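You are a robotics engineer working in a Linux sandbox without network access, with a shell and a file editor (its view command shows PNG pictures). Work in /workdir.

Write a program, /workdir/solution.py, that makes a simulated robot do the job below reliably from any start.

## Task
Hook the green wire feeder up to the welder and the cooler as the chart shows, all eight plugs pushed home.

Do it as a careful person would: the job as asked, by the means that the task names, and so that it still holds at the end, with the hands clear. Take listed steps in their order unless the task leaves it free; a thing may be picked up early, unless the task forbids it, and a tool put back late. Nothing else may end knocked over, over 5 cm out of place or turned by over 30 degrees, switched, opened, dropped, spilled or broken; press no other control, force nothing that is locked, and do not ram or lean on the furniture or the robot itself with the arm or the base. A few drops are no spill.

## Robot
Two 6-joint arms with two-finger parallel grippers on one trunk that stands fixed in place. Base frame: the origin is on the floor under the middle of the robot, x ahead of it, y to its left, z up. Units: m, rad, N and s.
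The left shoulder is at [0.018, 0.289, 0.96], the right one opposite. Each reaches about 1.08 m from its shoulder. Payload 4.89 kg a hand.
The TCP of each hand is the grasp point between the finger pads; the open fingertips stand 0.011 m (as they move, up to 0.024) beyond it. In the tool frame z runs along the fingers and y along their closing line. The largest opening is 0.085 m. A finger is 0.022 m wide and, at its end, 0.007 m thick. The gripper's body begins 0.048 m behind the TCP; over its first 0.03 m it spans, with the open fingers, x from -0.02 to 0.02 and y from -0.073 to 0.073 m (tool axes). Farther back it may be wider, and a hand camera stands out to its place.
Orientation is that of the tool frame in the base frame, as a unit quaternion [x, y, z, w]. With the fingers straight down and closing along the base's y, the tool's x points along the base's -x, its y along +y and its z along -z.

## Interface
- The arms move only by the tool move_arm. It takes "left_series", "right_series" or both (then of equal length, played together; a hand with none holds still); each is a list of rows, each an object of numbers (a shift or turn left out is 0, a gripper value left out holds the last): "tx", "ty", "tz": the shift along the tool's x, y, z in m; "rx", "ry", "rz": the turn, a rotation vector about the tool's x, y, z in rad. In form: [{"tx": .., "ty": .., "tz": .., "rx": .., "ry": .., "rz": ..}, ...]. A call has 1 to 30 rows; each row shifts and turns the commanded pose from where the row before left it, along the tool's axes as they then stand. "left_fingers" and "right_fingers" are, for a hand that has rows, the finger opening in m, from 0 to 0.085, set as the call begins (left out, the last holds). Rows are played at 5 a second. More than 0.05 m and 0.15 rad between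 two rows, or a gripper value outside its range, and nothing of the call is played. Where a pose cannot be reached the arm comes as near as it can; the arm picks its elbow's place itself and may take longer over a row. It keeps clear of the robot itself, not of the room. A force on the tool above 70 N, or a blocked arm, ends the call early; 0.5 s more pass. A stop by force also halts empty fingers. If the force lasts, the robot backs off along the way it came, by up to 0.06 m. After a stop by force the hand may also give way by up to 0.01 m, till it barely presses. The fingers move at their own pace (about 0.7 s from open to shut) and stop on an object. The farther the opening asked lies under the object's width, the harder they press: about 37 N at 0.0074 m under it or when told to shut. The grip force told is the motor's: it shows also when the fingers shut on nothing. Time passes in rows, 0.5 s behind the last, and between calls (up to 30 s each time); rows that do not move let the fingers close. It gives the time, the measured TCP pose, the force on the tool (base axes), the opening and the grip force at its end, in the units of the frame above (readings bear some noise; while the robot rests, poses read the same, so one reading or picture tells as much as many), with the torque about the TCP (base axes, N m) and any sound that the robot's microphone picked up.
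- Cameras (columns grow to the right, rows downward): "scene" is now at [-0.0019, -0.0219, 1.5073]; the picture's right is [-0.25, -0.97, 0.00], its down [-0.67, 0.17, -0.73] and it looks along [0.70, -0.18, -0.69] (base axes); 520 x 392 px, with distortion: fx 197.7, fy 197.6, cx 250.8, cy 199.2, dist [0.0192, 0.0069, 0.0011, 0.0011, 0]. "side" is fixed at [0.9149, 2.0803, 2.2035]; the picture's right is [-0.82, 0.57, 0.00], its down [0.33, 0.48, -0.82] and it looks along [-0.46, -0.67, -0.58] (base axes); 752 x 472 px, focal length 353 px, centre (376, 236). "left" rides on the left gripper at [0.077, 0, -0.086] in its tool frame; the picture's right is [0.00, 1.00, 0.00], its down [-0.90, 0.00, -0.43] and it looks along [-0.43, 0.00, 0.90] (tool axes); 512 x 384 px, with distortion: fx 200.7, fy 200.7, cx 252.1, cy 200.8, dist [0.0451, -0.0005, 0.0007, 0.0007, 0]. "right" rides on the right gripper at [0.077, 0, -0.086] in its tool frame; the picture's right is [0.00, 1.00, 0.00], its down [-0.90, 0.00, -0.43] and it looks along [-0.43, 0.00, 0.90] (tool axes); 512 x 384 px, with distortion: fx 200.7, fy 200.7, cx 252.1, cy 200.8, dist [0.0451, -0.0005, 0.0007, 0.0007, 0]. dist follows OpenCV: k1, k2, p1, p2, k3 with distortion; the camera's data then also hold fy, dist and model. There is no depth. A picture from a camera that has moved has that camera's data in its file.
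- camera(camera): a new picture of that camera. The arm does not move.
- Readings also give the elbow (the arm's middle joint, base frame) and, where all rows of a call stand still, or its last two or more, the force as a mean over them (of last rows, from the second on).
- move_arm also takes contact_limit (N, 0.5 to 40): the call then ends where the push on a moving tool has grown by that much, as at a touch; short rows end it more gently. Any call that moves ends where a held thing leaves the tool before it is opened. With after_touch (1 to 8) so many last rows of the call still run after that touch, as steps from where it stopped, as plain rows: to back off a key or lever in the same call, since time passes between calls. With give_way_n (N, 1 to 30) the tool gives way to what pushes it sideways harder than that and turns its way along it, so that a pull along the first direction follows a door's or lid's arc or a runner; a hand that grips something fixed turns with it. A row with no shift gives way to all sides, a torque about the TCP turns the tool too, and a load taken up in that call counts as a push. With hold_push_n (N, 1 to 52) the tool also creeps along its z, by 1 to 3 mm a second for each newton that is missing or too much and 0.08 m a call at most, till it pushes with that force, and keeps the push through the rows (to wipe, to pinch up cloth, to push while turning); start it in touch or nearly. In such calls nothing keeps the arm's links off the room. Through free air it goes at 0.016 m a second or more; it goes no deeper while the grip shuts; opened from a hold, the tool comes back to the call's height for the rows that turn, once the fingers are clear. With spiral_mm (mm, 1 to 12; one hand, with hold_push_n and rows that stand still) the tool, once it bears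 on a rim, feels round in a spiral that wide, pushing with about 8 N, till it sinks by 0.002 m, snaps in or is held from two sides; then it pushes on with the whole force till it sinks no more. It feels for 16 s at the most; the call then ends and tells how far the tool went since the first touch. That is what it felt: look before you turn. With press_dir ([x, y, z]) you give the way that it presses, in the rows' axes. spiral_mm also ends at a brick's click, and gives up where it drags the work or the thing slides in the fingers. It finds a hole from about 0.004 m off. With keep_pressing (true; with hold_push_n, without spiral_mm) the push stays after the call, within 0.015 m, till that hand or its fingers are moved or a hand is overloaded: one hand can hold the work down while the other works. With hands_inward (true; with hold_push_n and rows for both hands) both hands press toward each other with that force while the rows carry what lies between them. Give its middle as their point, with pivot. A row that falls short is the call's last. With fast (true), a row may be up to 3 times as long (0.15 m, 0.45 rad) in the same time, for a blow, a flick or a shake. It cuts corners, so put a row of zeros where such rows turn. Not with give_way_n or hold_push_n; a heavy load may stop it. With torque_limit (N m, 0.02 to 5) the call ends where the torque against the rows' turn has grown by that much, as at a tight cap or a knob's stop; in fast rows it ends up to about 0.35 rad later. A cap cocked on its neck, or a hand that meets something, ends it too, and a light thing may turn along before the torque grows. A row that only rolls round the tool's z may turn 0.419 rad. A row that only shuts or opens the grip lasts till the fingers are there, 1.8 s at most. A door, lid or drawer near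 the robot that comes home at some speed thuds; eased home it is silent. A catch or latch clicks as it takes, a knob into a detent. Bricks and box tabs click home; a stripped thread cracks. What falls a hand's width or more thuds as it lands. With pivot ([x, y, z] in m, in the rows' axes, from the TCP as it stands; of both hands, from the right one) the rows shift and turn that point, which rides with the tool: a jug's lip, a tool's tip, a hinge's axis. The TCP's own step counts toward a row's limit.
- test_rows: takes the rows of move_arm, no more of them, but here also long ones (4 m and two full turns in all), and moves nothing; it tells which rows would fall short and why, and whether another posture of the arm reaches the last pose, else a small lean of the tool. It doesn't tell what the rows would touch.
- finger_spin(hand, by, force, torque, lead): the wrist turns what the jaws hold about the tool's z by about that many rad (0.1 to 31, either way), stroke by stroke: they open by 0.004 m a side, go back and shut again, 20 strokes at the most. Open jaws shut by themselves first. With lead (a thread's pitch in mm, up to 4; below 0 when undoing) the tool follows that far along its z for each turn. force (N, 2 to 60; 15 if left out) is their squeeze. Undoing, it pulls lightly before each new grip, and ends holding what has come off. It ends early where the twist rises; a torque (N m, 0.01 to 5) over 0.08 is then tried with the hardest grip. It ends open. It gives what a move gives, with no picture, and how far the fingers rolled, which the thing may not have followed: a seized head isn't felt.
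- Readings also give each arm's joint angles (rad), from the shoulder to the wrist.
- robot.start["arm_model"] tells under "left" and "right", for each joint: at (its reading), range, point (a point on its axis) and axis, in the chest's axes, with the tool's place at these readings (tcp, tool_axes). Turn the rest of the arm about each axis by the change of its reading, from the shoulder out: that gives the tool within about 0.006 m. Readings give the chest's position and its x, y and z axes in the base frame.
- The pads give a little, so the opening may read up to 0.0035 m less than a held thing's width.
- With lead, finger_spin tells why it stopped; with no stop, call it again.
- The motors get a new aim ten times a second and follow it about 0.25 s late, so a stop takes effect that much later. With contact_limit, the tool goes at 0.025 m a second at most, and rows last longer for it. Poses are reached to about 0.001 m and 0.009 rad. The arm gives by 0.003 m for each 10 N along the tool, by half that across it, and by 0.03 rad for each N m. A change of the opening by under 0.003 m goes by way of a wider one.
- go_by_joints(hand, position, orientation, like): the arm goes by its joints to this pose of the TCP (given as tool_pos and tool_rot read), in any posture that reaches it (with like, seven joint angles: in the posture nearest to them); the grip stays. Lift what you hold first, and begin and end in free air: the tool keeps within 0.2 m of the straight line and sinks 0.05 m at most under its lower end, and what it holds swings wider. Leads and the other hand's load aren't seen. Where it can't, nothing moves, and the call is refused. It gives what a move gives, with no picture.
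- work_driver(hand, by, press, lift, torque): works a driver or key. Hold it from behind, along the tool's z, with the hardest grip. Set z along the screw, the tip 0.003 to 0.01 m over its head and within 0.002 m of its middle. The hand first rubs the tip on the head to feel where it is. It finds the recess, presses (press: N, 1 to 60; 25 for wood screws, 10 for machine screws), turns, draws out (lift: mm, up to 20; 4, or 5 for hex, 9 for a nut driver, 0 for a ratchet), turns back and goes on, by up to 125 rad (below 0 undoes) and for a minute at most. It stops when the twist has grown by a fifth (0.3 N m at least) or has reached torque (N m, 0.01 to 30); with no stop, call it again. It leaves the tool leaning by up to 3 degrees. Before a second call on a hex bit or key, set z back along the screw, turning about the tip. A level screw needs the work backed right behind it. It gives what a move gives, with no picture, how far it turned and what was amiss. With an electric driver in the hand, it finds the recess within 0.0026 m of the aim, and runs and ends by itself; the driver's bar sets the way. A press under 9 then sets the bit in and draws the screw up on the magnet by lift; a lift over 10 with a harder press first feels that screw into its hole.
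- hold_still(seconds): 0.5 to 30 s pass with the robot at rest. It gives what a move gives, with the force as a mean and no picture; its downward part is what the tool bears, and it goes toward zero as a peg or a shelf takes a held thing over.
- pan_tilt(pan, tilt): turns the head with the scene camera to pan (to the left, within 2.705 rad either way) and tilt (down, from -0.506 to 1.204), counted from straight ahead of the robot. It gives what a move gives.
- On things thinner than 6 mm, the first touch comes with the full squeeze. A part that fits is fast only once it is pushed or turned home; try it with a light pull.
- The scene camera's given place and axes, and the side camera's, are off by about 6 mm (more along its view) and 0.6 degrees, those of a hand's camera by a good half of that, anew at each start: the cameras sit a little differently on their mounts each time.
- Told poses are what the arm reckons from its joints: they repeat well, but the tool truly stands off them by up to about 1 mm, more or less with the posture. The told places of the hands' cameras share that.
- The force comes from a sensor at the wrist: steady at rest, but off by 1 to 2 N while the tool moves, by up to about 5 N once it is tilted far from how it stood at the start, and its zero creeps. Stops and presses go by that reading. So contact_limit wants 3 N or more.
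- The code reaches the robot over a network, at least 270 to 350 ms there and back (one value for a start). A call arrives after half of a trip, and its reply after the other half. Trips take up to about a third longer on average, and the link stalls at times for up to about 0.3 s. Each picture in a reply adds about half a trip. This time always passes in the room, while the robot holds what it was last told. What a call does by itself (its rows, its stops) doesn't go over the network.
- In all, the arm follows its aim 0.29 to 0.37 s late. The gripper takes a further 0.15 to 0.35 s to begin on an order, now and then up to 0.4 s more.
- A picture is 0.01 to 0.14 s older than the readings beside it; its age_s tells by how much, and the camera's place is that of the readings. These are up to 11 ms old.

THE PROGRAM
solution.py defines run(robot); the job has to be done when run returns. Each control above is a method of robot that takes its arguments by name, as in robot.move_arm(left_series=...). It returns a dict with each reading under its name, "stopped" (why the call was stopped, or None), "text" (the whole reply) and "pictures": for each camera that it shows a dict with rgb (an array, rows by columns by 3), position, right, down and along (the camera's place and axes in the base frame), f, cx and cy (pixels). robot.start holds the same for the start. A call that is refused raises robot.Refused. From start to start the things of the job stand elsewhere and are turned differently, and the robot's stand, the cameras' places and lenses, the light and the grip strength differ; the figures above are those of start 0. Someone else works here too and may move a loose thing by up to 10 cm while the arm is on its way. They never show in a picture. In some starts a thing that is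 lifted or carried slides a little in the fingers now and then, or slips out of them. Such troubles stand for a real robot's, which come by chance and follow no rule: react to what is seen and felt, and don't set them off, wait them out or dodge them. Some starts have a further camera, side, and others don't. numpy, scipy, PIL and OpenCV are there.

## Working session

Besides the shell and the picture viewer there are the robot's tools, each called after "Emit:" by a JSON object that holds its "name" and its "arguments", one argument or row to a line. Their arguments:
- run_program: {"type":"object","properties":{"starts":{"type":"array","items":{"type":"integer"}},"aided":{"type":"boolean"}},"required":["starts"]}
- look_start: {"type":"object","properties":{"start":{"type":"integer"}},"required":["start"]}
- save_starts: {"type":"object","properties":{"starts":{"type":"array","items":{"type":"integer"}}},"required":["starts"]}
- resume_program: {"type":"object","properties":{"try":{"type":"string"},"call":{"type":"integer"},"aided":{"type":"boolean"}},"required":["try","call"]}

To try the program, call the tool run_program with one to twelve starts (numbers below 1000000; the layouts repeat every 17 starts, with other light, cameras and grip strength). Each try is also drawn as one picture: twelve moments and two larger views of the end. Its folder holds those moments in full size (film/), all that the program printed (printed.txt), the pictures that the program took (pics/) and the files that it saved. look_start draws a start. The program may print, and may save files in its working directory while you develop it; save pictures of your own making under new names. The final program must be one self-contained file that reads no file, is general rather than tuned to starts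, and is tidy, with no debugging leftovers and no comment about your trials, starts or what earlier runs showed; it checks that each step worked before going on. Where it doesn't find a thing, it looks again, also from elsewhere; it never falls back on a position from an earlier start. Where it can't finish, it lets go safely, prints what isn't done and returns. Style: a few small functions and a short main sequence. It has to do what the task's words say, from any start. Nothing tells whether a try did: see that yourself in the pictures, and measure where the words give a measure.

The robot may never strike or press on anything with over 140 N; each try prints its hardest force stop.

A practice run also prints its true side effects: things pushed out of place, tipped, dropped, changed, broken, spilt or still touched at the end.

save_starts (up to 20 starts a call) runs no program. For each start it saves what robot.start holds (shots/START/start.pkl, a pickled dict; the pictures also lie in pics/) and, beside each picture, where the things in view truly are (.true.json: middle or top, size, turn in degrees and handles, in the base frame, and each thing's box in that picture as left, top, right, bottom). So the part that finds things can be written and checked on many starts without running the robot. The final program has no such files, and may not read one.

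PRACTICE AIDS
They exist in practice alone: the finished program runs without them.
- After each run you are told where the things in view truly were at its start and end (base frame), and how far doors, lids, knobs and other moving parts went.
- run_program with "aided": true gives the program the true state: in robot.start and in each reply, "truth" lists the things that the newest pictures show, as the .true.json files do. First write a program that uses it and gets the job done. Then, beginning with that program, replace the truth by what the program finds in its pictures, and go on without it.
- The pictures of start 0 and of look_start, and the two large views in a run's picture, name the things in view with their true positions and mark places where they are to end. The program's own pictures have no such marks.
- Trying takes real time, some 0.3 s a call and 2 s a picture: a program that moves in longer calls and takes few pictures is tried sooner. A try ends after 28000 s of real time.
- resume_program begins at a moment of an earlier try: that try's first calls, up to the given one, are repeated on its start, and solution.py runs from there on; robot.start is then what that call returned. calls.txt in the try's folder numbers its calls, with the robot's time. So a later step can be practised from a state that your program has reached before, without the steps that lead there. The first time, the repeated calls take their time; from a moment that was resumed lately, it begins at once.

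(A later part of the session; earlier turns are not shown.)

View /workdir/view/a.png

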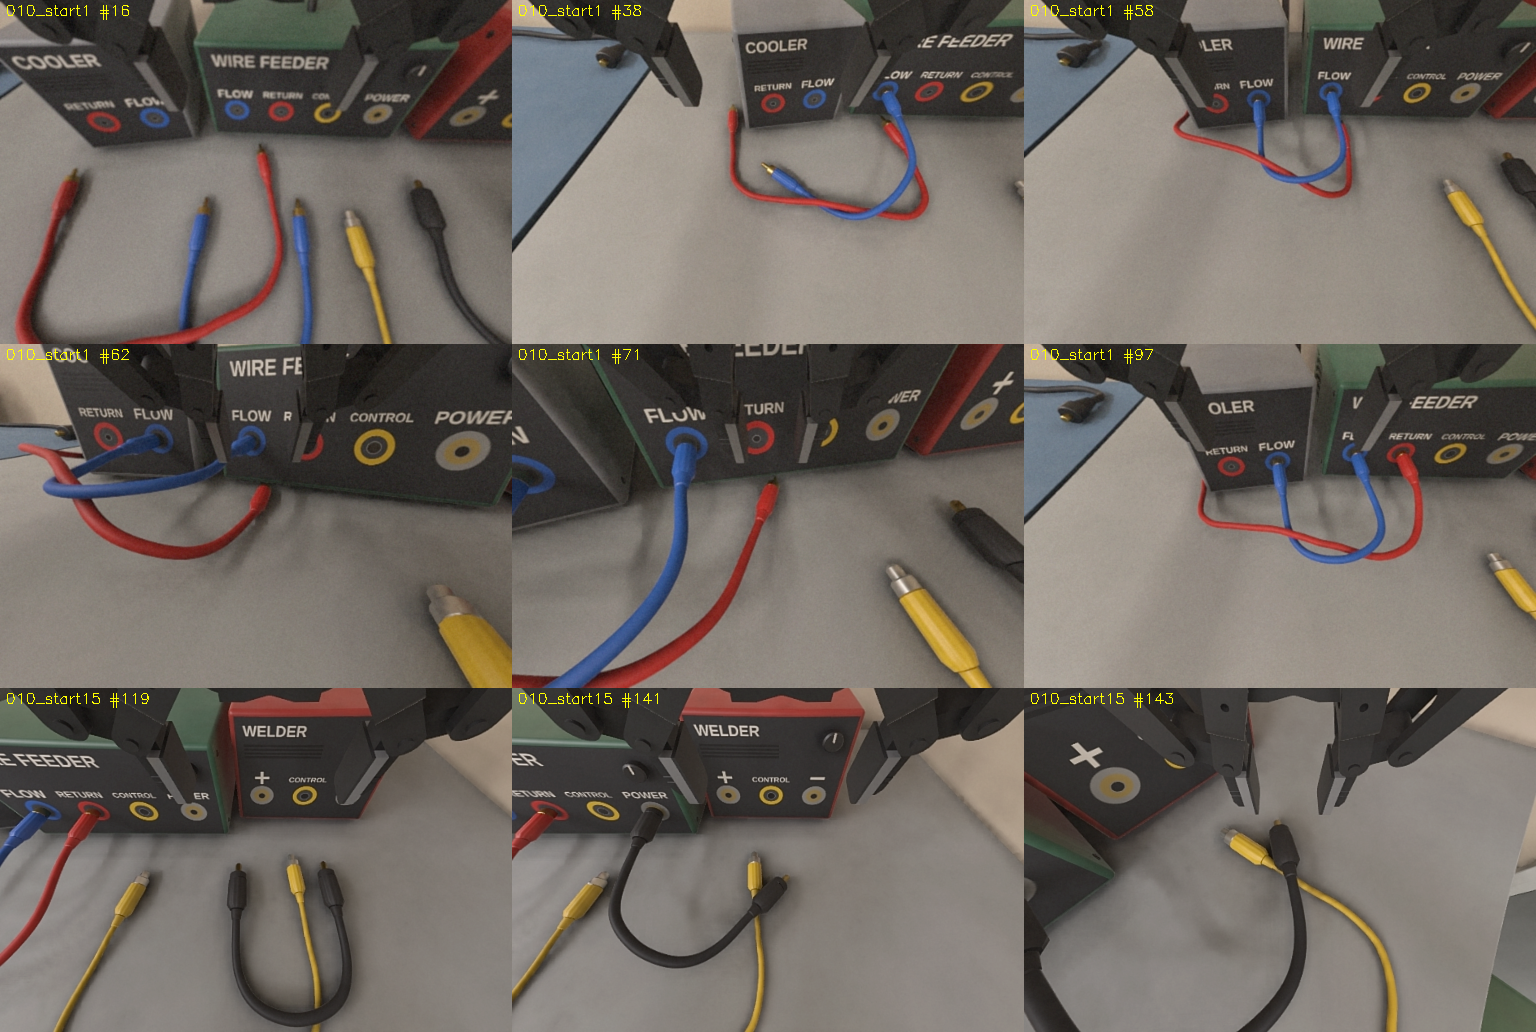

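```bash
cd /workdir && ls && cat build.py && cat src/p1.py
```

```text
build.py
dev
pics
runs
shots
solution.py
src
start0
view
import sys,re
dev=len(sys.argv)<2 or sys.argv[1]!='final'
s=''.join(open(f'src/{n}.py').read() for n in ('p1','p2','p3'))
if dev: s+=open('src/dev.py').read()
else: s=''.join(l for l in s.splitlines(True) if not l.rstrip().endswith('#D'))
open('solution.py','w').write(s)
compile(s,'solution.py','exec');print(len(s.splitlines()),'lines')
"""Hook the wire feeder up to the cooler and the welder.

The chart asks for four leads: RETURN to RETURN (red hose), FLOW to FLOW (blue hose),
CONTROL to CONTROL (yellow lead) and POWER to the welder's + (black lead).
Lengths are in m, angles in rad, forces in N, places in the base frame.
"""
from collections import namedtuple
from dataclasses import dataclass
from functools import lru_cache
from itertools import product

import cv2
import numpy as np
from scipy.ndimage import gaussian_filter1d, map_coordinates
from scipy.optimize import least_squares
from scipy.spatial.transform import Rotation

UP = np.array([0.0, 0.0, 1.0])

# ---------------------------------------------------------------- the shape of things

# The hand camera's place and axes (right, down, along) in the tool frame.
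CAMERA_AT = np.array([0.077, 0.0, -0.086])
CAMERA_AXES = np.array([[0, 1, 0], [-0.9026, 0, -0.4305], [-0.4305, 0, 0.9026]])
# Edges of one half of the open gripper (palm, knuckle, pad) in the tool frame.
GRIPPER_EDGES = np.array([
    [[0.01020, 0.00240, -0.05090], [0.01010, 0.00760, -0.04940]],
    [[0.01010, 0.00910, -0.04930], [0.01010, 0.01510, -0.04940]],
    [[0.00830, 0.01730, -0.05140], [0.00800, 0.01990, -0.05250]],
    [[0.01630, 0.02470, -0.05560], [0.01640, 0.03210, -0.04700]],
    [[-0.01060, 0.04270, -0.02510], [-0.01060, 0.04270, 0.00410]],
    [[-0.00490, 0.04270, 0.01000], [0.00520, 0.04270, 0.01000]],
    [[0.01100, 0.04420, 0.00370], [0.01120, 0.04420, -0.02480]]])

# A plug is measured from its shoulder, which meets the panel when it is home.
# Each lead runs from the feeder to a machine; the short inner loop of a pair comes first.
Lead = namedtuple("Lead", "machine radius pin loop")
LEADS = {"blue": Lead("cooler", 0.0085, 0.015, 0.11), "red": Lead("cooler", 0.0085, 0.015, 0.19),
         "black": Lead("welder", 0.012, 0.016, 0.11), "yellow": Lead("welder", 0.0095, 0.011, 0.19)}
COLLAR, MIDDLE, BODY, BOOT = 0.010, 0.028, 0.044, 0.061

# Each machine's sockets from left to right, their spacing and its half width.
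Machine = namedtuple("Machine", "rings spacing half_width")
MACHINES = {"cooler": Machine(("red", "blue"), 0.066, 0.08),
            "feeder": Machine(("blue", "red", "yellow", "black"), 0.068, 0.145),
            "welder": Machine(("black", "yellow", "black"), 0.066, 0.105)}
RING_RADIUS, SOCKET_HEIGHT = 0.0186, 0.061


def unit(v):
    return v / np.linalg.norm(v, axis=-1, keepdims=True)


def heading(yaw, pitch=0.0):
    return np.array([np.cos(yaw) * np.cos(pitch), np.sin(yaw) * np.cos(pitch), np.sin(pitch)])


def grid(*axes):
    return np.stack(np.meshgrid(*axes, indexing="ij"), -1)


# ---------------------------------------------------------------- pictures

class View:
    """A hand camera's picture, with its pose corrected by the error of its mount."""

    def __init__(self, picture, error=np.zeros(6), fingers_open=True):
        told = np.array([picture["right"], picture["down"], picture["along"]])
        self.position = np.array(picture["position"]) + error[:3] @ told
        self.axes = Rotation.from_rotvec(error[3:]).as_matrix() @ told
        self.picture, self.fingers_open = picture, fingers_open
        self.maps = {}

    def project(self, points):
        p = self.picture
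        local = (points - self.position) @ self.axes.T
        depth = np.maximum(local[..., 2], 1e-3)
        x, y = local[..., 0] / depth, local[..., 1] / depth
        k1, k2, p1, p2, _ = p["dist"]
        r2 = np.minimum(x * x + y * y, 9.0)
        gain = 1 + r2 * (k1 + r2 * k2)
        return np.stack([p["f"] * (x * gain + 2 * p1 * x * y + p2 * (r2 + 2 * x * x)) + p["cx"],
                         p["fy"] * (y * gain + p1 * (r2 + 2 * y * y) + 2 * p2 * x * y) + p["cy"]], -1)

    def map(self, name):
        """How much each pixel looks like the named colour, from 0 to 1."""
        if not self.maps:
            self.maps = colour_maps(self.picture["rgb"])
        return self.maps[name]

    def at_pixels(self, name, pixels):
        """Values of a map at pixels; NaN outside the picture and where the gripper may be."""
        image = self.map(name)
        values = map_coordinates(image, [pixels[..., 1], pixels[..., 0]], order=1, cval=np.nan)
        if name != "shade":
            u, v = (pixels[..., 0] - self.picture["cx"]), pixels[..., 1] - self.picture["cy"]
            between = (abs(u) < 58) & (v < 140) & self.fingers_open
            tips = 25 if self.fingers_open else 17
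            values[(v > tips + np.maximum(0.45 * (abs(u) - 130), 0)) & ~between] = np.nan
        return values

    def at(self, name, points):
        return self.at_pixels(name, self.project(points))


def colour_maps(rgb):
    r, g, b = np.moveaxis(rgb.astype(np.float32), -1, 0)
    top, low = np.maximum(r, np.maximum(g, b)), np.minimum(r, np.minimum(g, b))
    plain = top[(top - low < 0.25 * top) & (top > 55)]
    bench = np.median(plain) if plain.size else 128.0

    def ramp(value, zero, one):
        return np.clip((value - zero) / (one - zero), 0, 1)

    warm = (np.minimum(r, 1.25 * g) - b) / (top + 15)
    return {"red": ramp((r - 1.3 * np.maximum(g, b)) / (top + 15), 0.0, 0.42),
            "blue": ramp((b - r) / (top + 15), 0.12, 0.52) * ramp(b - g, 0, 10),
            "yellow": ramp(warm, 0.2, 0.62),
            "brass": ramp(warm, 0.15, 0.38),
            "black": ramp(top / bench, 0.65, 0.3) * ramp((top - low) / (top + 15), 0.35, 0.2),
            "bright": top / 100,
            "dark": -2 * top / bench,
            "shade": (r + g + b) / -250}


def seen_mean(values):
    """Mean over the first axis of what was in sight; 0 where nothing was."""
    values = np.asarray(values)
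    return np.nansum(values, 0) / np.maximum(np.isfinite(values).sum(0), 1)


def line_samples(view, lines):
    """Pixels and outward normals of an outline, given as polylines with the inside on their right."""
    pixels = view.project(lines)
    along = unit(pixels[:, 1:] - pixels[:, :-1]).reshape(-1, 2)
    middles = (pixels[:, 1:] + pixels[:, :-1]).reshape(-1, 2) / 2
    return middles, np.c_[along[:, 1], -along[:, 0]]


def nearest_edges(view, name, pixels, normals, reach):
    """The sharpest fall of a map along each normal within reach: its pixel, a weight and if it was in sight."""
    steps = np.arange(-reach - 1, reach + 1.01, 0.25)
    profile = view.at_pixels(name, pixels[:, None] + steps[:, None] * normals[:, None])
    fall = -4 * gaussian_filter1d(np.nan_to_num(profile), 2.5, axis=1, order=1)
    rows, best = np.arange(len(fall)), fall[:, 4:-4].argmax(1) + 4
    before, peak, after = (fall[rows, best + k] for k in (-1, 0, 1))
    bend = np.minimum(before - 2 * peak + after, -1e-9)
    offset = steps[best] + 0.25 * np.clip(0.5 * (before - after) / bend, -1, 1)
    seen = np.isfinite(profile).all(1)
    return pixels + offset[:, None] * normals, np.clip(peak / 0.1 - 0.3, 0, 1) * seen, seen


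def fit_outline(views, name, outline, guess, spread, reaches):
    """Fit outline(view, parameters) to the edges of a map; gives the parameters and the share that fits."""
    def samples(view, parameters):
        return line_samples(*outline(view, parameters))

    def misses(parameters, edges):
        return np.concatenate([((samples(view, parameters)[0] - found) * normals).sum(1)
                               for view, (normals, found, *_) in zip(views, edges)])

    guess = best = np.array(guess, float)
    for reach in reaches:
        edges = []
        for view in views:
            pixels, normals = samples(view, best)
            edges.append((normals, *nearest_edges(view, name, pixels, normals, reach)))
        weights, seen = (np.concatenate([edge[k] for edge in edges]) for k in (2, 3))

        def cost(parameters):
            miss = misses(parameters, edges) / (0.25 * reach)
            return np.r_[2 * weights * np.sign(miss) * np.sqrt(np.log1p(miss ** 2)), (parameters - guess) / spread]

        best = least_squares(cost, best, x_scale=spread, max_nfev=30).x
    return best, np.sum((abs(misses(best, edges)) < 1) & (weights > 0.3)) / max(seen.sum(), 0.6 * len(seen))


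def mount_error(pictures):
    """How the hand camera sits off its told place, from the outline of the open gripper; None if unclear.

    The brightest of each pixel over several pictures leaves the dark gripper on a light ground.
    """
    mount = dict(pictures[0], position=CAMERA_AT, **dict(zip(("right", "down", "along"), CAMERA_AXES)),
                 rgb=np.max([picture["rgb"] for picture in pictures], 0))
    view = View(mount)
    ends = np.concatenate([GRIPPER_EDGES, GRIPPER_EDGES[:, ::-1] * [1, -1, 1]])
    lines = np.linspace(ends[:, 0], ends[:, 1], 9, axis=1)
    shifts = grid(*[np.arange(-0.012, 0.0121, 0.001)] * 3).reshape(-1, 3)
    pixels = view.project(lines[:, 1::2].reshape(-1, 3) - (shifts @ CAMERA_AXES)[:, None])
    normals = line_samples(view, lines)[1][1::2]
    fall = view.at_pixels("shade", pixels - 2 * normals) - view.at_pixels("shade", pixels + 2 * normals)
    shift = shifts[np.clip(np.nan_to_num(fall), 0, 0.5).sum(1).argmax()]
    error, share = fit_outline([view], "shade", lambda _, e: (View(mount, e), lines), np.r_[shift, 0, 0, 0],
                               np.array([0.004] * 6), (3, 2, 1.5, 1))
    return error if share > 0.6 else None


# ---------------------------------------------------------------- machines

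@dataclass
class Panel:
    """A machine's front: the middle of its row of sockets and the way that plugs go in."""
    name: str
    middle: np.ndarray
    yaw: float

    @property
    def inward(self):
        return heading(self.yaw)

    @property
    def leftward(self):
        return heading(self.yaw + np.pi / 2)

    @property
    def sockets(self):
        machine = MACHINES[self.name]
        places = np.arange(len(machine.rings))[::-1] - (len(machine.rings) - 1) / 2
        return self.middle + machine.spacing * places[:, None] * self.leftward

    def socket(self, colour):
        """The socket for a lead; of the welder's two power sockets the left one, +."""
        return self.sockets[MACHINES[self.name].rings.index(colour)]


def circle(radius, count, leftward=np.array([0.0, 1.0, 0.0])):
    angles = np.linspace(0, 2 * np.pi, count + 1)[:, None]
    return radius * (np.cos(angles) * leftward + np.sin(angles) * UP)


def ring_scores(views, colour, places):
    """How much a socket of this colour seems to stand at each place."""
    def around(view, name, radius):
        return view.at(name, places[..., None, :] + circle(radius, 8)[:-1]).mean(-1)

    name, on, off = ("brass", 0.007, 0.016) if colour == "black" else (colour, 0.016, 0.005)
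    return seen_mean([around(view, name, on) - around(view, name, off)
                      - 1.5 * np.maximum(0.7 - around(view, "black", 0.025), 0) for view in views])


def fit_panel(views, panel):
    """The panel's pose, refined on the rims of its sockets; None if they are not there."""
    def outline(view, pose):
        moved = Panel(panel.name, pose[:3], pose[3])
        return view, moved.sockets[:, None] + circle(RING_RADIUS, 20, moved.leftward)

    near = sorted(views, key=lambda view: abs(view.position[1] - panel.middle[1]))[:3]
    pose, share = fit_outline(near, "bright", outline, [*panel.middle, panel.yaw],
                              np.array([0.02, 0.02, 0.02, 0.2]), (4, 3, 2, 1.5))
    log("  fit", panel, share) #D
    return Panel(panel.name, pose[:3], pose[3]) if share > 0.4 else None


def find_panels(views):
    """Search the space in front of the robot for each machine's row of coloured sockets."""
    step = 0.004
    places = grid(np.arange(0.78, 1.04, step), np.arange(-0.75, 0.4, step), np.arange(0.77, 0.84, 0.01))
    scores = {colour: ring_scores(views, colour, places) for colour in LEADS}
    panels = {}
    for name, machine in MACHINES.items():
        found = []
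        for yaw in np.arange(-0.48, 0.5, 0.06):
            shifts = np.rint(Panel(name, np.zeros(3), yaw).sockets[:, :2] / step).astype(int)
            rings = [np.roll(scores[colour], -shift, (0, 1)) for colour, shift in zip(machine.rings, shifts)]
            score = np.min(rings, 0) + np.mean(rings, 0)
            found.append((score.max(), yaw, places.reshape(-1, 3)[score.argmax()]))
        score, yaw, middle = max(found, key=lambda f: f[0])
        panel = fit_panel(views, Panel(name, middle, yaw)) if score > 0.5 else None
        if panel:
            panels[name] = panel
    return panels


def depth_in(panel, points, margin=0.0):
    """How far points lie behind a machine's front; -1 for those beside the machine."""
    offset = points - panel.middle
    beside = abs(offset @ panel.leftward) > MACHINES[panel.name].half_width + margin
    return np.where(beside, -1.0, offset @ panel.inward)


# ---------------------------------------------------------------- plugs

@dataclass
class Plug:
    colour: str
    shoulder: np.ndarray
    yaw: float
    pitch: float = 0.0

    @property
    def axis(self):
        return heading(self.yaw, self.pitch)

    @property
    def middle(self):
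        return self.behind(MIDDLE)

    def behind(self, distance):
        return self.shoulder - distance * self.axis

    def surface(self):
        """Points on the plug's body and boot."""
        back = np.arange(0.0, BOOT + 0.02, 0.003)[:, None, None]
        radius = np.where(back < BODY + 0.005, LEADS[self.colour].radius, 0.005)
        return (self.behind(back) + radius * circle(1.0, 8, heading(self.yaw + np.pi / 2))[1:]).reshape(-1, 3)


def plug_outline(view, plug):
    """A plug's two flanks, their tapers and the front end of its colour, as the view sees them."""
    radius, axis = LEADS[plug.colour].radius, plug.axis
    sight = view.position - plug.middle
    side = unit(np.cross(axis, sight))
    facing = np.cross(side, axis)
    back = np.r_[0.049, 0.047, np.linspace(BODY, COLLAR + 0.002, 5)][:, None]
    flank, width = plug.shoulder - back * axis, radius * np.r_[0.77, 0.87, [1] * 5][:, None]
    if plug.colour == "black":
        front, rim = plug.shoulder, radius - 0.001
        facing = -facing if sight @ axis > 0 else facing
    else:
        front, rim = plug.shoulder - COLLAR * axis, radius
    angles = np.linspace(0.6, np.pi - 0.6, 7)[:, None]
    arc = front + rim * (np.sin(angles) * facing - np.cos(angles) * side)
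    return np.array([flank - width * side, arc, (flank + width * side)[::-1]])


def fit_plug(views, plug):
    """The plug's pose, refined on its outline, and the share of the outline that fits."""
    def moved(pose):
        return Plug(plug.colour, pose[:3] + MIDDLE * heading(*pose[3:]), *pose[3:])

    name = "dark" if plug.colour == "black" else plug.colour
    pose, share = fit_outline(views, name, lambda view, pose: (view, plug_outline(view, moved(pose))),
                              [*plug.middle, plug.yaw, plug.pitch], np.array([0.008, 0.008, 0.004, 0.2, 0.08]),
                              (4, 3, 2, 1.5))
    return moved(pose), share


@lru_cache
def plug_kernels(colour, step, turns):
    """For each heading, a filter that answers to a plug's shape seen from above and one for its cable."""
    offsets, radius = grid(*[np.arange(-25, 26) * step] * 2), LEADS[colour].radius
    end = MIDDLE if colour == "black" else MIDDLE - COLLAR

    def strip(yaw, back, front, inner, outer):
        along, across = offsets @ heading(yaw)[:2], abs(offsets @ heading(yaw + np.pi / 2)[:2])
        inside = np.minimum(np.minimum(along - back, front - along), np.minimum(across - inner, outer - across))
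        kernel = np.clip(inside / step + 0.5, 0, 1)
        return (kernel / kernel.sum()).astype(np.float32)

    return [(strip(yaw, -0.016, end - 0.001, 0.5 * radius, radius)
             - 0.6 * strip(yaw, -0.016, end, radius + 0.004, radius + 0.009)
             - 0.6 * strip(yaw, end + 0.003, end + 0.012, 0.4 * radius, radius + 0.001)
             - 0.4 * strip(yaw, -0.036, -0.026, 0.8 * radius, radius + 0.003),
             strip(yaw, -0.05, -0.024, -1, 0.003)) for yaw in np.arange(turns) * 2 * np.pi / turns]


def plug_candidates(views, colour, height, panels):
    """Places and headings, best first, where the bench seen from above shows a plug-shaped patch."""
    step, turns = 0.002, 36
    middle = np.mean([view.position[1] for view in views])
    places = grid(np.arange(0.52, 1.0, step), np.arange(middle - 0.33, middle + 0.33, step), [height])[:, :, 0]
    on_bench = np.all([depth_in(panel, places, 0.02) < -0.004 for panel in panels.values()], 0)
    on_bench &= places[..., 0] < max(panel.middle[0] for panel in panels.values())
    image = (seen_mean([view.at(colour, places) for view in views]) * on_bench).astype(np.float32)
    scores = [cv2.filter2D(image, -1, shape) - 0.6 * np.maximum(0.6 - cv2.filter2D(image, -1, cable), 0)
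              for shape, cable in plug_kernels(colour, step, turns)]
    score, yaws = np.max(scores, 0), np.argmax(scores, 0) * 2 * np.pi / turns
    for _ in range(4):
        best = np.unravel_index(score.argmax(), score.shape)
        if score[best] > 0.42:
            yaw = (yaws[best] + np.pi) % (2 * np.pi) - np.pi
            yield Plug(colour, places[best] + MIDDLE * heading(yaw), yaw), score[best]
        score[np.linalg.norm(places - places[best], axis=-1) < 0.04] = 0


def find_plugs(views, colour, bench, panels, count):
    """Up to count loose plugs of a lead, on the bench or hanging just above it, from left to right."""
    plugs = []
    for lift in (0.0, 0.015, 0.03):
        for guess, score in plug_candidates(views, colour, bench + LEADS[colour].radius + lift, panels):
            if len(plugs) < count and all(np.linalg.norm(guess.middle - p.middle) > 0.05 for p in plugs):
                plug, share = fit_plug(views, guess)
                if share > 0.3: log(f"   cand lift {lift} score {score:.2f} share {share:.2f}", plug) #D
                pin = seen_mean([view.at("brass", plug.behind(np.array([[-0.008], [-0.011]]))) for view in views])
                if share > 0.5 and (colour != "black" or pin.max() > 0.2 or share > 0.8):
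                    plugs.append(plug)
    return sorted(plugs, key=lambda plug: -plug.middle[1])
```

```bash
cd /workdir && cat src/p2.py src/p3.py src/dev.py
```

```text
# ---------------------------------------------------------------- the arms

OPEN, STILL = 0.085, [{"tx": 0.0}]
PARKING = {"left": (0.45, 0.35, 1.15), "right": (0.45, -0.38, 1.15)}
STIFFNESS = 3600


def tool_rotation(yaw, tilt):
    """Fingers down and leaning forward by tilt, closing across the heading yaw."""
    return Rotation.from_euler("ZY", [yaw, np.pi - tilt])


class Arm:
    """One arm, moved to poses in the base frame."""

    def __init__(self, robot, hand):
        self.robot, self.hand, self.reply = robot, hand, robot.start
        self.mount = np.zeros(6)

    def reading(self, name):
        return np.array(self.reply[f"{self.hand}_{name}"])

    @property
    def position(self):
        return self.reading("tool_pos")

    @property
    def rotation(self):
        return Rotation.from_quat(self.reading("tool_rot"))

    def play(self, rows, fingers=None, **options):
        if fingers is not None:
            options[f"{self.hand}_fingers"] = float(fingers)
        self.reply = self.robot.move_arm(**{f"{self.hand}_series": rows}, **options)
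        dev_call(self, options) #D

    def rows_to(self, position, rotation, step):
        shift, turn = position - self.position, (self.rotation.inv() * rotation).as_rotvec()
        count = min(int(max(np.linalg.norm(shift) / step, np.linalg.norm(turn) / max(3 * step, 0.05))) + 1, 29)
        frames = self.rotation * Rotation.from_rotvec(np.arange(count)[:, None] * turn / count)
        return [dict(zip(("tx", "ty", "tz", "rx", "ry", "rz"), map(float, [*part, *turn / count])))
                for part in frames.inv().apply(shift / count)]

    def move(self, position, rotation=None, step=0.04, **options):
        """Go straight to a pose; tells whether the tool got there."""
        rotation = self.rotation if rotation is None else rotation
        self.play(self.rows_to(position, rotation, step) + STILL, **options)
        return np.linalg.norm(self.position - position) < 0.004 and (self.rotation.inv() * rotation).magnitude() < 0.05

    def shift(self, offset, **options):
        return self.move(self.position + offset, **options)

    def set_fingers(self, opening):
        self.play(4 * STILL, fingers=opening)

    def view(self):
        picture = self.robot.camera(camera=self.hand)["pictures"][self.hand]
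        return View(picture, self.mount, self.reading("finger_gap") > OPEN - 0.003)

    def view_from(self, place, tilt):
        rotation = tool_rotation(0.0, tilt)
        self.move(np.array(place) - rotation.apply(CAMERA_AT), rotation, fingers=OPEN)
        return self.view()

    def park(self):
        if self.position[2] < 1.0:
            self.move(self.position + [-0.08, 0.0, 0.1])
        self.move(np.array(PARKING[self.hand]), tool_rotation(0.0, 0.0))


class Shop:
    """The two arms and what they have seen and done so far."""

    def __init__(self, robot):
        self.arms = {hand: Arm(robot, hand) for hand in PARKING}
        self.busy = None
        self.panels, self.loose, self.home = {}, {}, set()

    @property
    def bench(self):
        return np.median([panel.middle[2] for panel in self.panels.values()]) - SOCKET_HEIGHT

    def arm_for(self, side):
        """The arm that works at this y; the other one is parked first."""
        if self.busy is None or (side < -0.08 if self.busy.hand == "left" else side > 0.05):
            if self.busy:
                self.busy.park()
            self.busy = self.arms["left" if side > -0.02 else "right"]
        return self.busy

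    def open_ends(self, colour):
        return [machine for machine in ("feeder", LEADS[colour].machine) if (colour, machine) not in self.home]

    def seat(self, colour, machine):
        """A plug as it sits when it is home."""
        return Plug(colour, self.panels[machine].socket(colour), self.panels[machine].yaw)

    def loop(self, colour):
        """The curve along which a lead hangs when both of its plugs are home."""
        first, last = (self.seat(colour, machine) for machine in ("feeder", LEADS[colour].machine))
        far = BOOT + LEADS[colour].loop
        knots = np.array([first.behind(BOOT), first.behind(far), last.behind(far), last.behind(BOOT)])
        t = np.linspace(0, 1, 60)[:, None]
        curve = np.hstack([(1 - t) ** 3, 3 * t * (1 - t) ** 2, 3 * t ** 2 * (1 - t), t ** 3]) @ knots
        return np.vstack([first.shoulder, curve, last.shoulder])


# ---------------------------------------------------------------- looking

def survey(shop):
    """Find how the hand cameras sit and where the machines stand."""
    views = []
    for sides in ((0.15, -0.03), (-0.42, -0.23)):
        arm = shop.arm_for(sides[0])
        pictures = [arm.robot.start["pictures"][arm.hand], arm.view_from([0.60, sides[0], 0.96], -0.35).picture]
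        pictures += [arm.view_from([0.58, side, 1.0], 0.64).picture for side in sides]
        error = mount_error(pictures)
        log(arm.hand, "mount", None if error is None else error * 1e3) #D
        if error is not None:
            arm.mount = error
        views += [View(picture, arm.mount) for picture in pictures[2:]]
    shop.panels = find_panels(views)
    log(shop.panels) #D


def look(shop, side, back=0.0):
    """Two views of the bench around this y, and the loose plugs in them."""
    arm = shop.arm_for(side)
    front = min(panel.sockets[:, 0].min() for panel in shop.panels.values()) - back
    places = [[front - 0.245, side + 0.07, shop.bench + 0.26], [front - 0.205, side - 0.07, shop.bench + 0.26]]
    views = [arm.view_from(place, 0.26) for place in sorted(places, key=lambda p: abs(p[1] - arm.position[1]))]
    shop.loose = {colour: find_plugs(views, colour, shop.bench, shop.panels, len(shop.open_ends(colour)))
                  for colour in LEADS if shop.open_ends(colour)}
    return views


def obstacles(shop, views, plug):
    """Points on whatever lies or hangs around a plug, and how little each of them gives way."""
    frame = Rotation.from_euler("z", plug.yaw)
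    local = grid(np.arange(-0.09, 0.03, 0.003), np.arange(-0.072, 0.073, 0.003), np.arange(0.004, 0.085, 0.003))
    points = frame.apply(local.reshape(-1, 3)) + [*plug.middle[:2], shop.bench]
    offsets = frame.inv().apply(points - plug.middle)
    itself = (abs(offsets[:, 1]) < LEADS[plug.colour].radius + 0.004) & (offsets[:, 2] < 0.035)
    taken = np.zeros(len(points), bool)
    for colour in ("blue", "red", "yellow"):
        values = np.array([view.at(colour, points) for view in views])
        taken |= (np.sum(values > 0.6, 0) >= 2) & ~np.any(values < 0.6, 0) & ~(itself & (colour == plug.colour))
    soft = [points[taken]] + [other.surface() for other in shop.loose.get("black", [])
                              if np.linalg.norm(other.middle - plug.middle) > 0.02]
    if not shop.open_ends("black"):
        soft += [shop.loop("black") + offset for offset in 0.005 * np.r_[np.eye(3), -np.eye(3)]]
    hard = [np.empty((0, 3))] + [shop.seat(*end).surface() for end in shop.home]
    return np.vstack(soft), np.vstack(hard)


# ---------------------------------------------------------------- gripping

FINGER_LENGTH, FINGER_HALF_WIDTH, WRIST = 0.024, 0.011, 0.24
WALL = 0.46


@dataclass
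class Grip:
    """A way to take a plug: the tool's pose and opening, and how the plug then sits in the fingers."""
    position: np.ndarray
    rotation: Rotation
    opening: float
    lean: float
    shoulder: np.ndarray

    def pose(self, plug):
        """The tool's pose that holds the plug like this one."""
        rotation = tool_rotation(plug.yaw, self.lean + plug.pitch)
        return plug.shoulder - rotation.apply(self.shoulder), rotation

    def backed_off(self, distance):
        return self.position - self.rotation.apply(distance * UP), self.rotation

    def section(self, rise):
        """Half thickness and half width of the gripper so far behind its fingertips."""
        finger = self.opening / 2 + np.array([0.007, 0.012, 0.022, 0.035])
        return (np.interp(rise, [0.035, 0.04, 0.095, 0.1], [FINGER_HALF_WIDTH, 0.02, 0.02, 0.04]),
                np.interp(rise, [0, 0.02, 0.04, 0.05, 0.085, 0.1, 0.11], [*finger, 0.068, 0.068, 0.04]))

    def overlap(self, points):
        """How deep points lie in the gripper's way, and whether they would end up at or between the pads."""
        x, y, z = abs(self.rotation.inv().apply(points - self.backed_off(-FINGER_LENGTH)[0])).T
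        rise = (self.backed_off(-FINGER_LENGTH)[0] - points) @ self.rotation.apply(UP)
        thickness, width = self.section(rise)
        return np.clip(np.min([thickness - x, width - y, rise], 0) + 0.002, 0, 0.004), y < self.opening / 2 + 0.008

    def corners(self):
        rise = np.array([0, 0.04, 0.05, 0.085, 0.095, 0.11, 0.14, 0.17, 0.2])
        thickness, width = self.section(rise)
        shape = [(1, 0), (1, 1), (1, -1)]
        rounded = np.where(rise > 0.1, 0.71, 1.0)
        local = [np.c_[-thickness * rounded ** abs(y), y * width * rounded, FINGER_LENGTH - rise] for _, y in shape]
        return self.position + self.rotation.apply(np.vstack(local))


def make_grip(plug, bench, tilt=0.42, along=0.0, twist=0.0, left=0.01, right=0.01):
    """The grip at a tilt, so far ahead of the plug's middle, with this room on either side of it."""
    rotation, lean = tool_rotation(plug.yaw + twist, tilt), tilt - plug.pitch
    point = plug.middle + along * plug.axis
    lowest = FINGER_LENGTH * np.cos(tilt) + FINGER_HALF_WIDTH * abs(np.sin(tilt)) + 0.0015
    depth = max((bench + lowest - point[2]) / np.cos(tilt), 0.013)
    return Grip(point + rotation.apply([0, (left - right) / 2, -depth]), rotation,
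                2 * LEADS[plug.colour].radius + left + right, lean,
                depth * UP + (MIDDLE - along) * np.array([-np.cos(lean), 0.0, np.sin(lean)]))


def grip_risk(shop, grip, soft, hard):
    """How much a grip would run into leads, plugs that are home, the machines or the wall."""
    depth, pinched = grip.overlap(soft)
    risk = 25 * np.sum(depth * np.where(pinched, 1.0, 0.1)) + 100 * grip.overlap(hard)[0].sum()
    risk += 1000 * max(0, 0.007 + max(depth_in(p, grip.corners(), 0.01).max() for p in shop.panels.values()))
    return risk + 200 * max(0, shop.panels["feeder"].middle[1] - WALL - grip.backed_off(WRIST)[0][1])


def best_grip(shop, plug, soft, hard):
    """Of the grips near the plain one, that with the least risk, and this risk."""
    choices = []
    for lean, along, twist, left, right in product((0.42, 0.34, 0.52, 0.62, 0.72), (0.0, -0.008, 0.006),
                                                   (0.0, 0.22, -0.22), *[(0.01, 0.004)] * 2):
        if not twist or left + right > 0.01:
            grip = make_grip(plug, shop.bench, lean + plug.pitch, along, twist, left, right)
            risk = grip_risk(shop, grip, soft, hard)
            fuss = 3 * abs(lean - 0.42) + 50 * abs(along) + 3 * abs(twist) + 50 * (0.02 - left - right)
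            choices.append((risk + fuss, risk, grip, (lean, along, twist, left, right)))
    _, risk, grip, how = min(choices, key=lambda choice: choice[0])
    log(f"  grip {how} risk {risk:.1f} plain {choices[0][1]:.1f} soft {len(soft)}") #D
    return grip, risk


def settled(plug, bench):
    """The plug lying flat on the bench, if it nearly does."""
    height = bench + LEADS[plug.colour].radius
    if plug.middle[2] > height + 0.004:
        return plug
    return Plug(plug.colour, np.r_[plug.shoulder[:2], height], plug.yaw)


def holds(arm, colour):
    return abs(arm.reading("finger_gap") + 0.0003 - 2 * LEADS[colour].radius) < 0.003


def let_go(arm, opening):
    arm.set_fingers(opening)
    arm.shift(arm.rotation.apply(-0.03 * UP) + (0.865 - min(arm.position[2], 0.84)) * UP, step=0.02)


def pick(shop, arm, views, plug):
    """Look at a plug from close by and take it; gives the grip and the plug as it lay, or None."""
    plug = settled(plug, shop.bench)
    grip, _ = best_grip(shop, plug, *obstacles(shop, views, plug))
    if not arm.move(*grip.backed_off(0.09), fingers=grip.opening):
        return None
    close = arm.view()
    plug, share = fit_plug(views + [close], plug)
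    alone = fit_plug([close], plug)[1]
    log(f"  refit {share:.2f} {alone:.2f}", plug) #D
    if alone < 0.35:
        return None
    plug = settled(plug, shop.bench)
    grip, _ = best_grip(shop, plug, *obstacles(shop, views + [close], plug))
    arm.move(*grip.backed_off(0.07), fingers=grip.opening)
    if arm.move(grip.position, grip.rotation, step=0.005, contact_limit=7):
        arm.set_fingers(0.0)
        log("  gap", arm.reading("finger_gap")) #D
        if holds(arm, plug.colour):
            return grip, plug
        arm.set_fingers(grip.opening)
    arm.move(*grip.backed_off(0.09), step=0.02)
    return None


def carry(arm, grip, plug, goal, height):
    """Lift the plug to a height, take it over its goal and tell whether it is still in the fingers."""
    start = np.r_[plug.shoulder[:2] - 0.025 * heading(plug.yaw)[:2], height]
    for shoulder, yaw in ((start, plug.yaw), (np.r_[goal.shoulder[:2], height], goal.yaw)):
        if not (arm.move(*grip.pose(Plug(plug.colour, shoulder, yaw)), step=0.015) and holds(arm, plug.colour)):
            return False
    return True


def lay_down(arm, grip, goal):
    if holds(arm, goal.colour):
        position, rotation = grip.pose(goal)
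        arm.move(np.r_[position[:2], max(arm.position[2], position[2])], rotation, step=0.015)
        arm.move(position + 0.001 * UP, rotation, step=0.005, contact_limit=6)
    let_go(arm, grip.opening)


# ---------------------------------------------------------------- the job

def press(arm, inward, force, **options):
    """Push along the socket and ease off again; tells whether the plug was heard to snap in."""
    arm.play(8 * STILL, hold_push_n=force, press_dir=arm.rotation.inv().apply(inward).tolist(), **options)
    snapped = "snap" in arm.reply["text"]
    log("  press", force, options, snapped, arm.reading("contact_force")) #D
    arm.shift(inward * (arm.reading("contact_force") @ inward) / STIFFNESS)
    return snapped


def holds_fast(arm, inward):
    """Try the plug with a light pull."""
    seat = arm.position
    arm.shift(-0.002 * inward)
    pull, gave = arm.reading("contact_force") @ inward, (seat - arm.position) @ inward
    log(f"  pull {pull:.1f} gave {gave * 1e3:.1f}") #D
    arm.shift(0.002 * inward)
    return gave < 0.0014


def push_home(arm, grip, seat):
    """From above its socket, bring the held plug home; tells whether it is."""
    pin, inward = LEADS[seat.colour].pin, seat.axis
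    position, rotation = grip.pose(seat)
    if not arm.move(position - (pin + 0.012) * inward, rotation, step=0.008):
        return False
    arm.view() #D
    arm.move(position, rotation, step=0.002, contact_limit=5)
    log("  touch", (arm.position - position) * 1e3) #D
    on_rim = (position - arm.position) @ inward > pin - 0.003
    snapped = "snap" in arm.reply["text"] or on_rim and press(arm, inward, 25, spiral_mm=6)
    for force in (28, 40):
        if not snapped and (position - arm.position) @ inward < pin - 0.002:
            snapped = press(arm, inward, force)
    log("  end", (arm.position - position) * 1e3) #D
    if snapped and holds_fast(arm, inward):
        return True
    arm.shift(-(pin + 0.012) * inward, step=0.003, contact_limit=25)
    return False


def plug_in(shop, views, plug, machine):
    seat = shop.seat(plug.colour, machine)
    arm = shop.arm_for((plug.middle[1] + seat.middle[1]) / 2)
    taken = pick(shop, arm, views, plug)
    if taken:
        grip, plug = taken
        before = Plug(plug.colour, seat.behind(LEADS[plug.colour].pin + 0.012), seat.yaw)
        if carry(arm, grip, plug, before, seat.shoulder[2] + 0.025) and push_home(arm, grip, seat):
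            shop.home.add((plug.colour, machine))
            let_go(arm, grip.opening + 0.008)
        else:
            lay_down(arm, grip, plug)


def nearest_end(shop, plug):
    return min(shop.open_ends(plug.colour), key=lambda m: abs(shop.seat(plug.colour, m).middle[1] - plug.middle[1]))


def under_loop(shop, colour, plug):
    """How far a plug's grip lies inside the loop of a lead (negative: outside)."""
    outline = (1000 * shop.loop(colour)[:, :2]).astype(np.float32)
    return cv2.pointPolygonTest(outline, tuple(1000 * plug.behind(MIDDLE + 0.015)[:2]), True) / 1000


def make_room(shop, views, colour):
    """Move aside a loose plug over which this lead would hang; tells whether one was in the way."""
    for plug in (plug for other, plugs in shop.loose.items() if other != colour for plug in plugs):
        if under_loop(shop, colour, plug) > -0.036:
            seat = shop.seat(plug.colour, nearest_end(shop, plug))
            goal = settled(Plug(plug.colour, seat.behind(max((seat.shoulder - plug.shoulder) @ seat.axis, 0.05))
                                - SOCKET_HEIGHT * UP, seat.yaw), shop.bench)
            others = [p for plugs in shop.loose.values() for p in plugs if p is not plug]
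            log("  in the way", plug, f"{under_loop(shop, colour, plug):.3f}", "goal", goal) #D
            if all(np.linalg.norm(p.middle - goal.middle) > 0.04 for p in others):
                arm = shop.arm_for((plug.middle[1] + goal.middle[1]) / 2)
                taken = pick(shop, arm, views, plug)
                if taken:
                    carry(arm, *taken, goal, shop.bench + 0.045)
                    lay_down(arm, taken[0], goal)
                return True
    return False


def connect(shop, colour):
    """Work on a lead until both of its plugs are home or the attempts are used up."""
    for attempt in range(7):
        ends = shop.open_ends(colour)
        if not ends:
            return
        log("JOB", colour, ends, attempt, shop.busy.reply["clock"]) #D
        sides = [shop.seat(colour, machine).middle[1] for machine in ends]
        views = look(shop, 0.7 * sides[0] + 0.3 * sides[-1])
        if len(ends) == 2 and attempt < 3 and make_room(shop, views, colour):
            continue
        plugs = shop.loose[colour]
        if len(plugs) == 2:
            plug_in(shop, views, plugs[0 if sides[0] > sides[1] else 1], ends[0])
        elif plugs:
            plug_in(shop, views, plugs[0], nearest_end(shop, plugs[0]))


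def run(robot):
    dev_start(robot) #D
    shop = Shop(robot)
    survey(shop)
    for colour in LEADS:
        connect(shop, colour)
    shop.busy.view_from([0.62, shop.panels["feeder"].middle[1], 1.02], 0.3) #D
    shop.busy.park()
    print("left:", [(colour, end) for colour in LEADS for end in shop.open_ends(colour)])


_LOG = []
def _fmt(x):
    if isinstance(x, Plug):
        c = x.shoulder - (BOOT - LEADS[x.colour].pin) / 2 * x.axis
        return f"{x.colour}[{c[0]:.4f} {c[1]:.4f} {c[2]:.4f} yaw {np.degrees(x.yaw):.0f} pitch {np.degrees(x.pitch):.0f}]"
    if isinstance(x, Panel):
        return f"{x.name}[{x.middle[0]:.4f} {x.middle[1]:.4f} {x.middle[2]:.4f} yaw {np.degrees(x.yaw):.1f}]"
    if isinstance(x, dict):
        return " ".join(_fmt(v) for v in x.values())
    if isinstance(x, np.ndarray):
        return np.array2string(x, precision=1 if abs(x).max() > 1.5 else 3, suppress_small=True, max_line_width=200)
    return str(x)
def log(*a):
    with open("log.txt", "a") as f:
        f.write(" ".join(_fmt(x) for x in a) + "\n")
_N = [0]
def dev_start(robot):
    import pickle
    for name in ("move_arm", "camera", "test_rows", "hold_still", "pan_tilt", "go_by_joints"):
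        def wrap(f, name=name):
            def g(*a, **k):
                r = f(*a, **k); _N[0] += 1
                if name == "camera":
                    t = r.get("truth")
                    log(f"      #{_N[0]} pic {k['camera']}")
                    if t:
                        with open("truth.txt", "a") as o:
                            o.write(f"#{_N[0]} " + "; ".join(f"{x['name'].split()[0]} {x['centre']} {x['yaw']+90:.0f} {90-x['tilt']}" for x in t if "plug" in x["name"]) + "\n")
                return r
            return g
        setattr(robot, name, wrap(getattr(robot, name)))
def dev_call(arm, options):
    r = arm.reply
    extra = [t.strip()[:70] for t in r["text"].replace("\n", "|").split("|") if "heard" in t or "short" in t or "first touch" in t]
    if r["stopped"] or extra:
        log(f"      #{_N[0]} t={r['clock']} {arm.hand}", arm.position.round(4).tolist(), "F", arm.reading("contact_force"), "gap", arm.reading("finger_gap"), (r["stopped"] or "")[:90], extra)
def dev_end():
    pass
```

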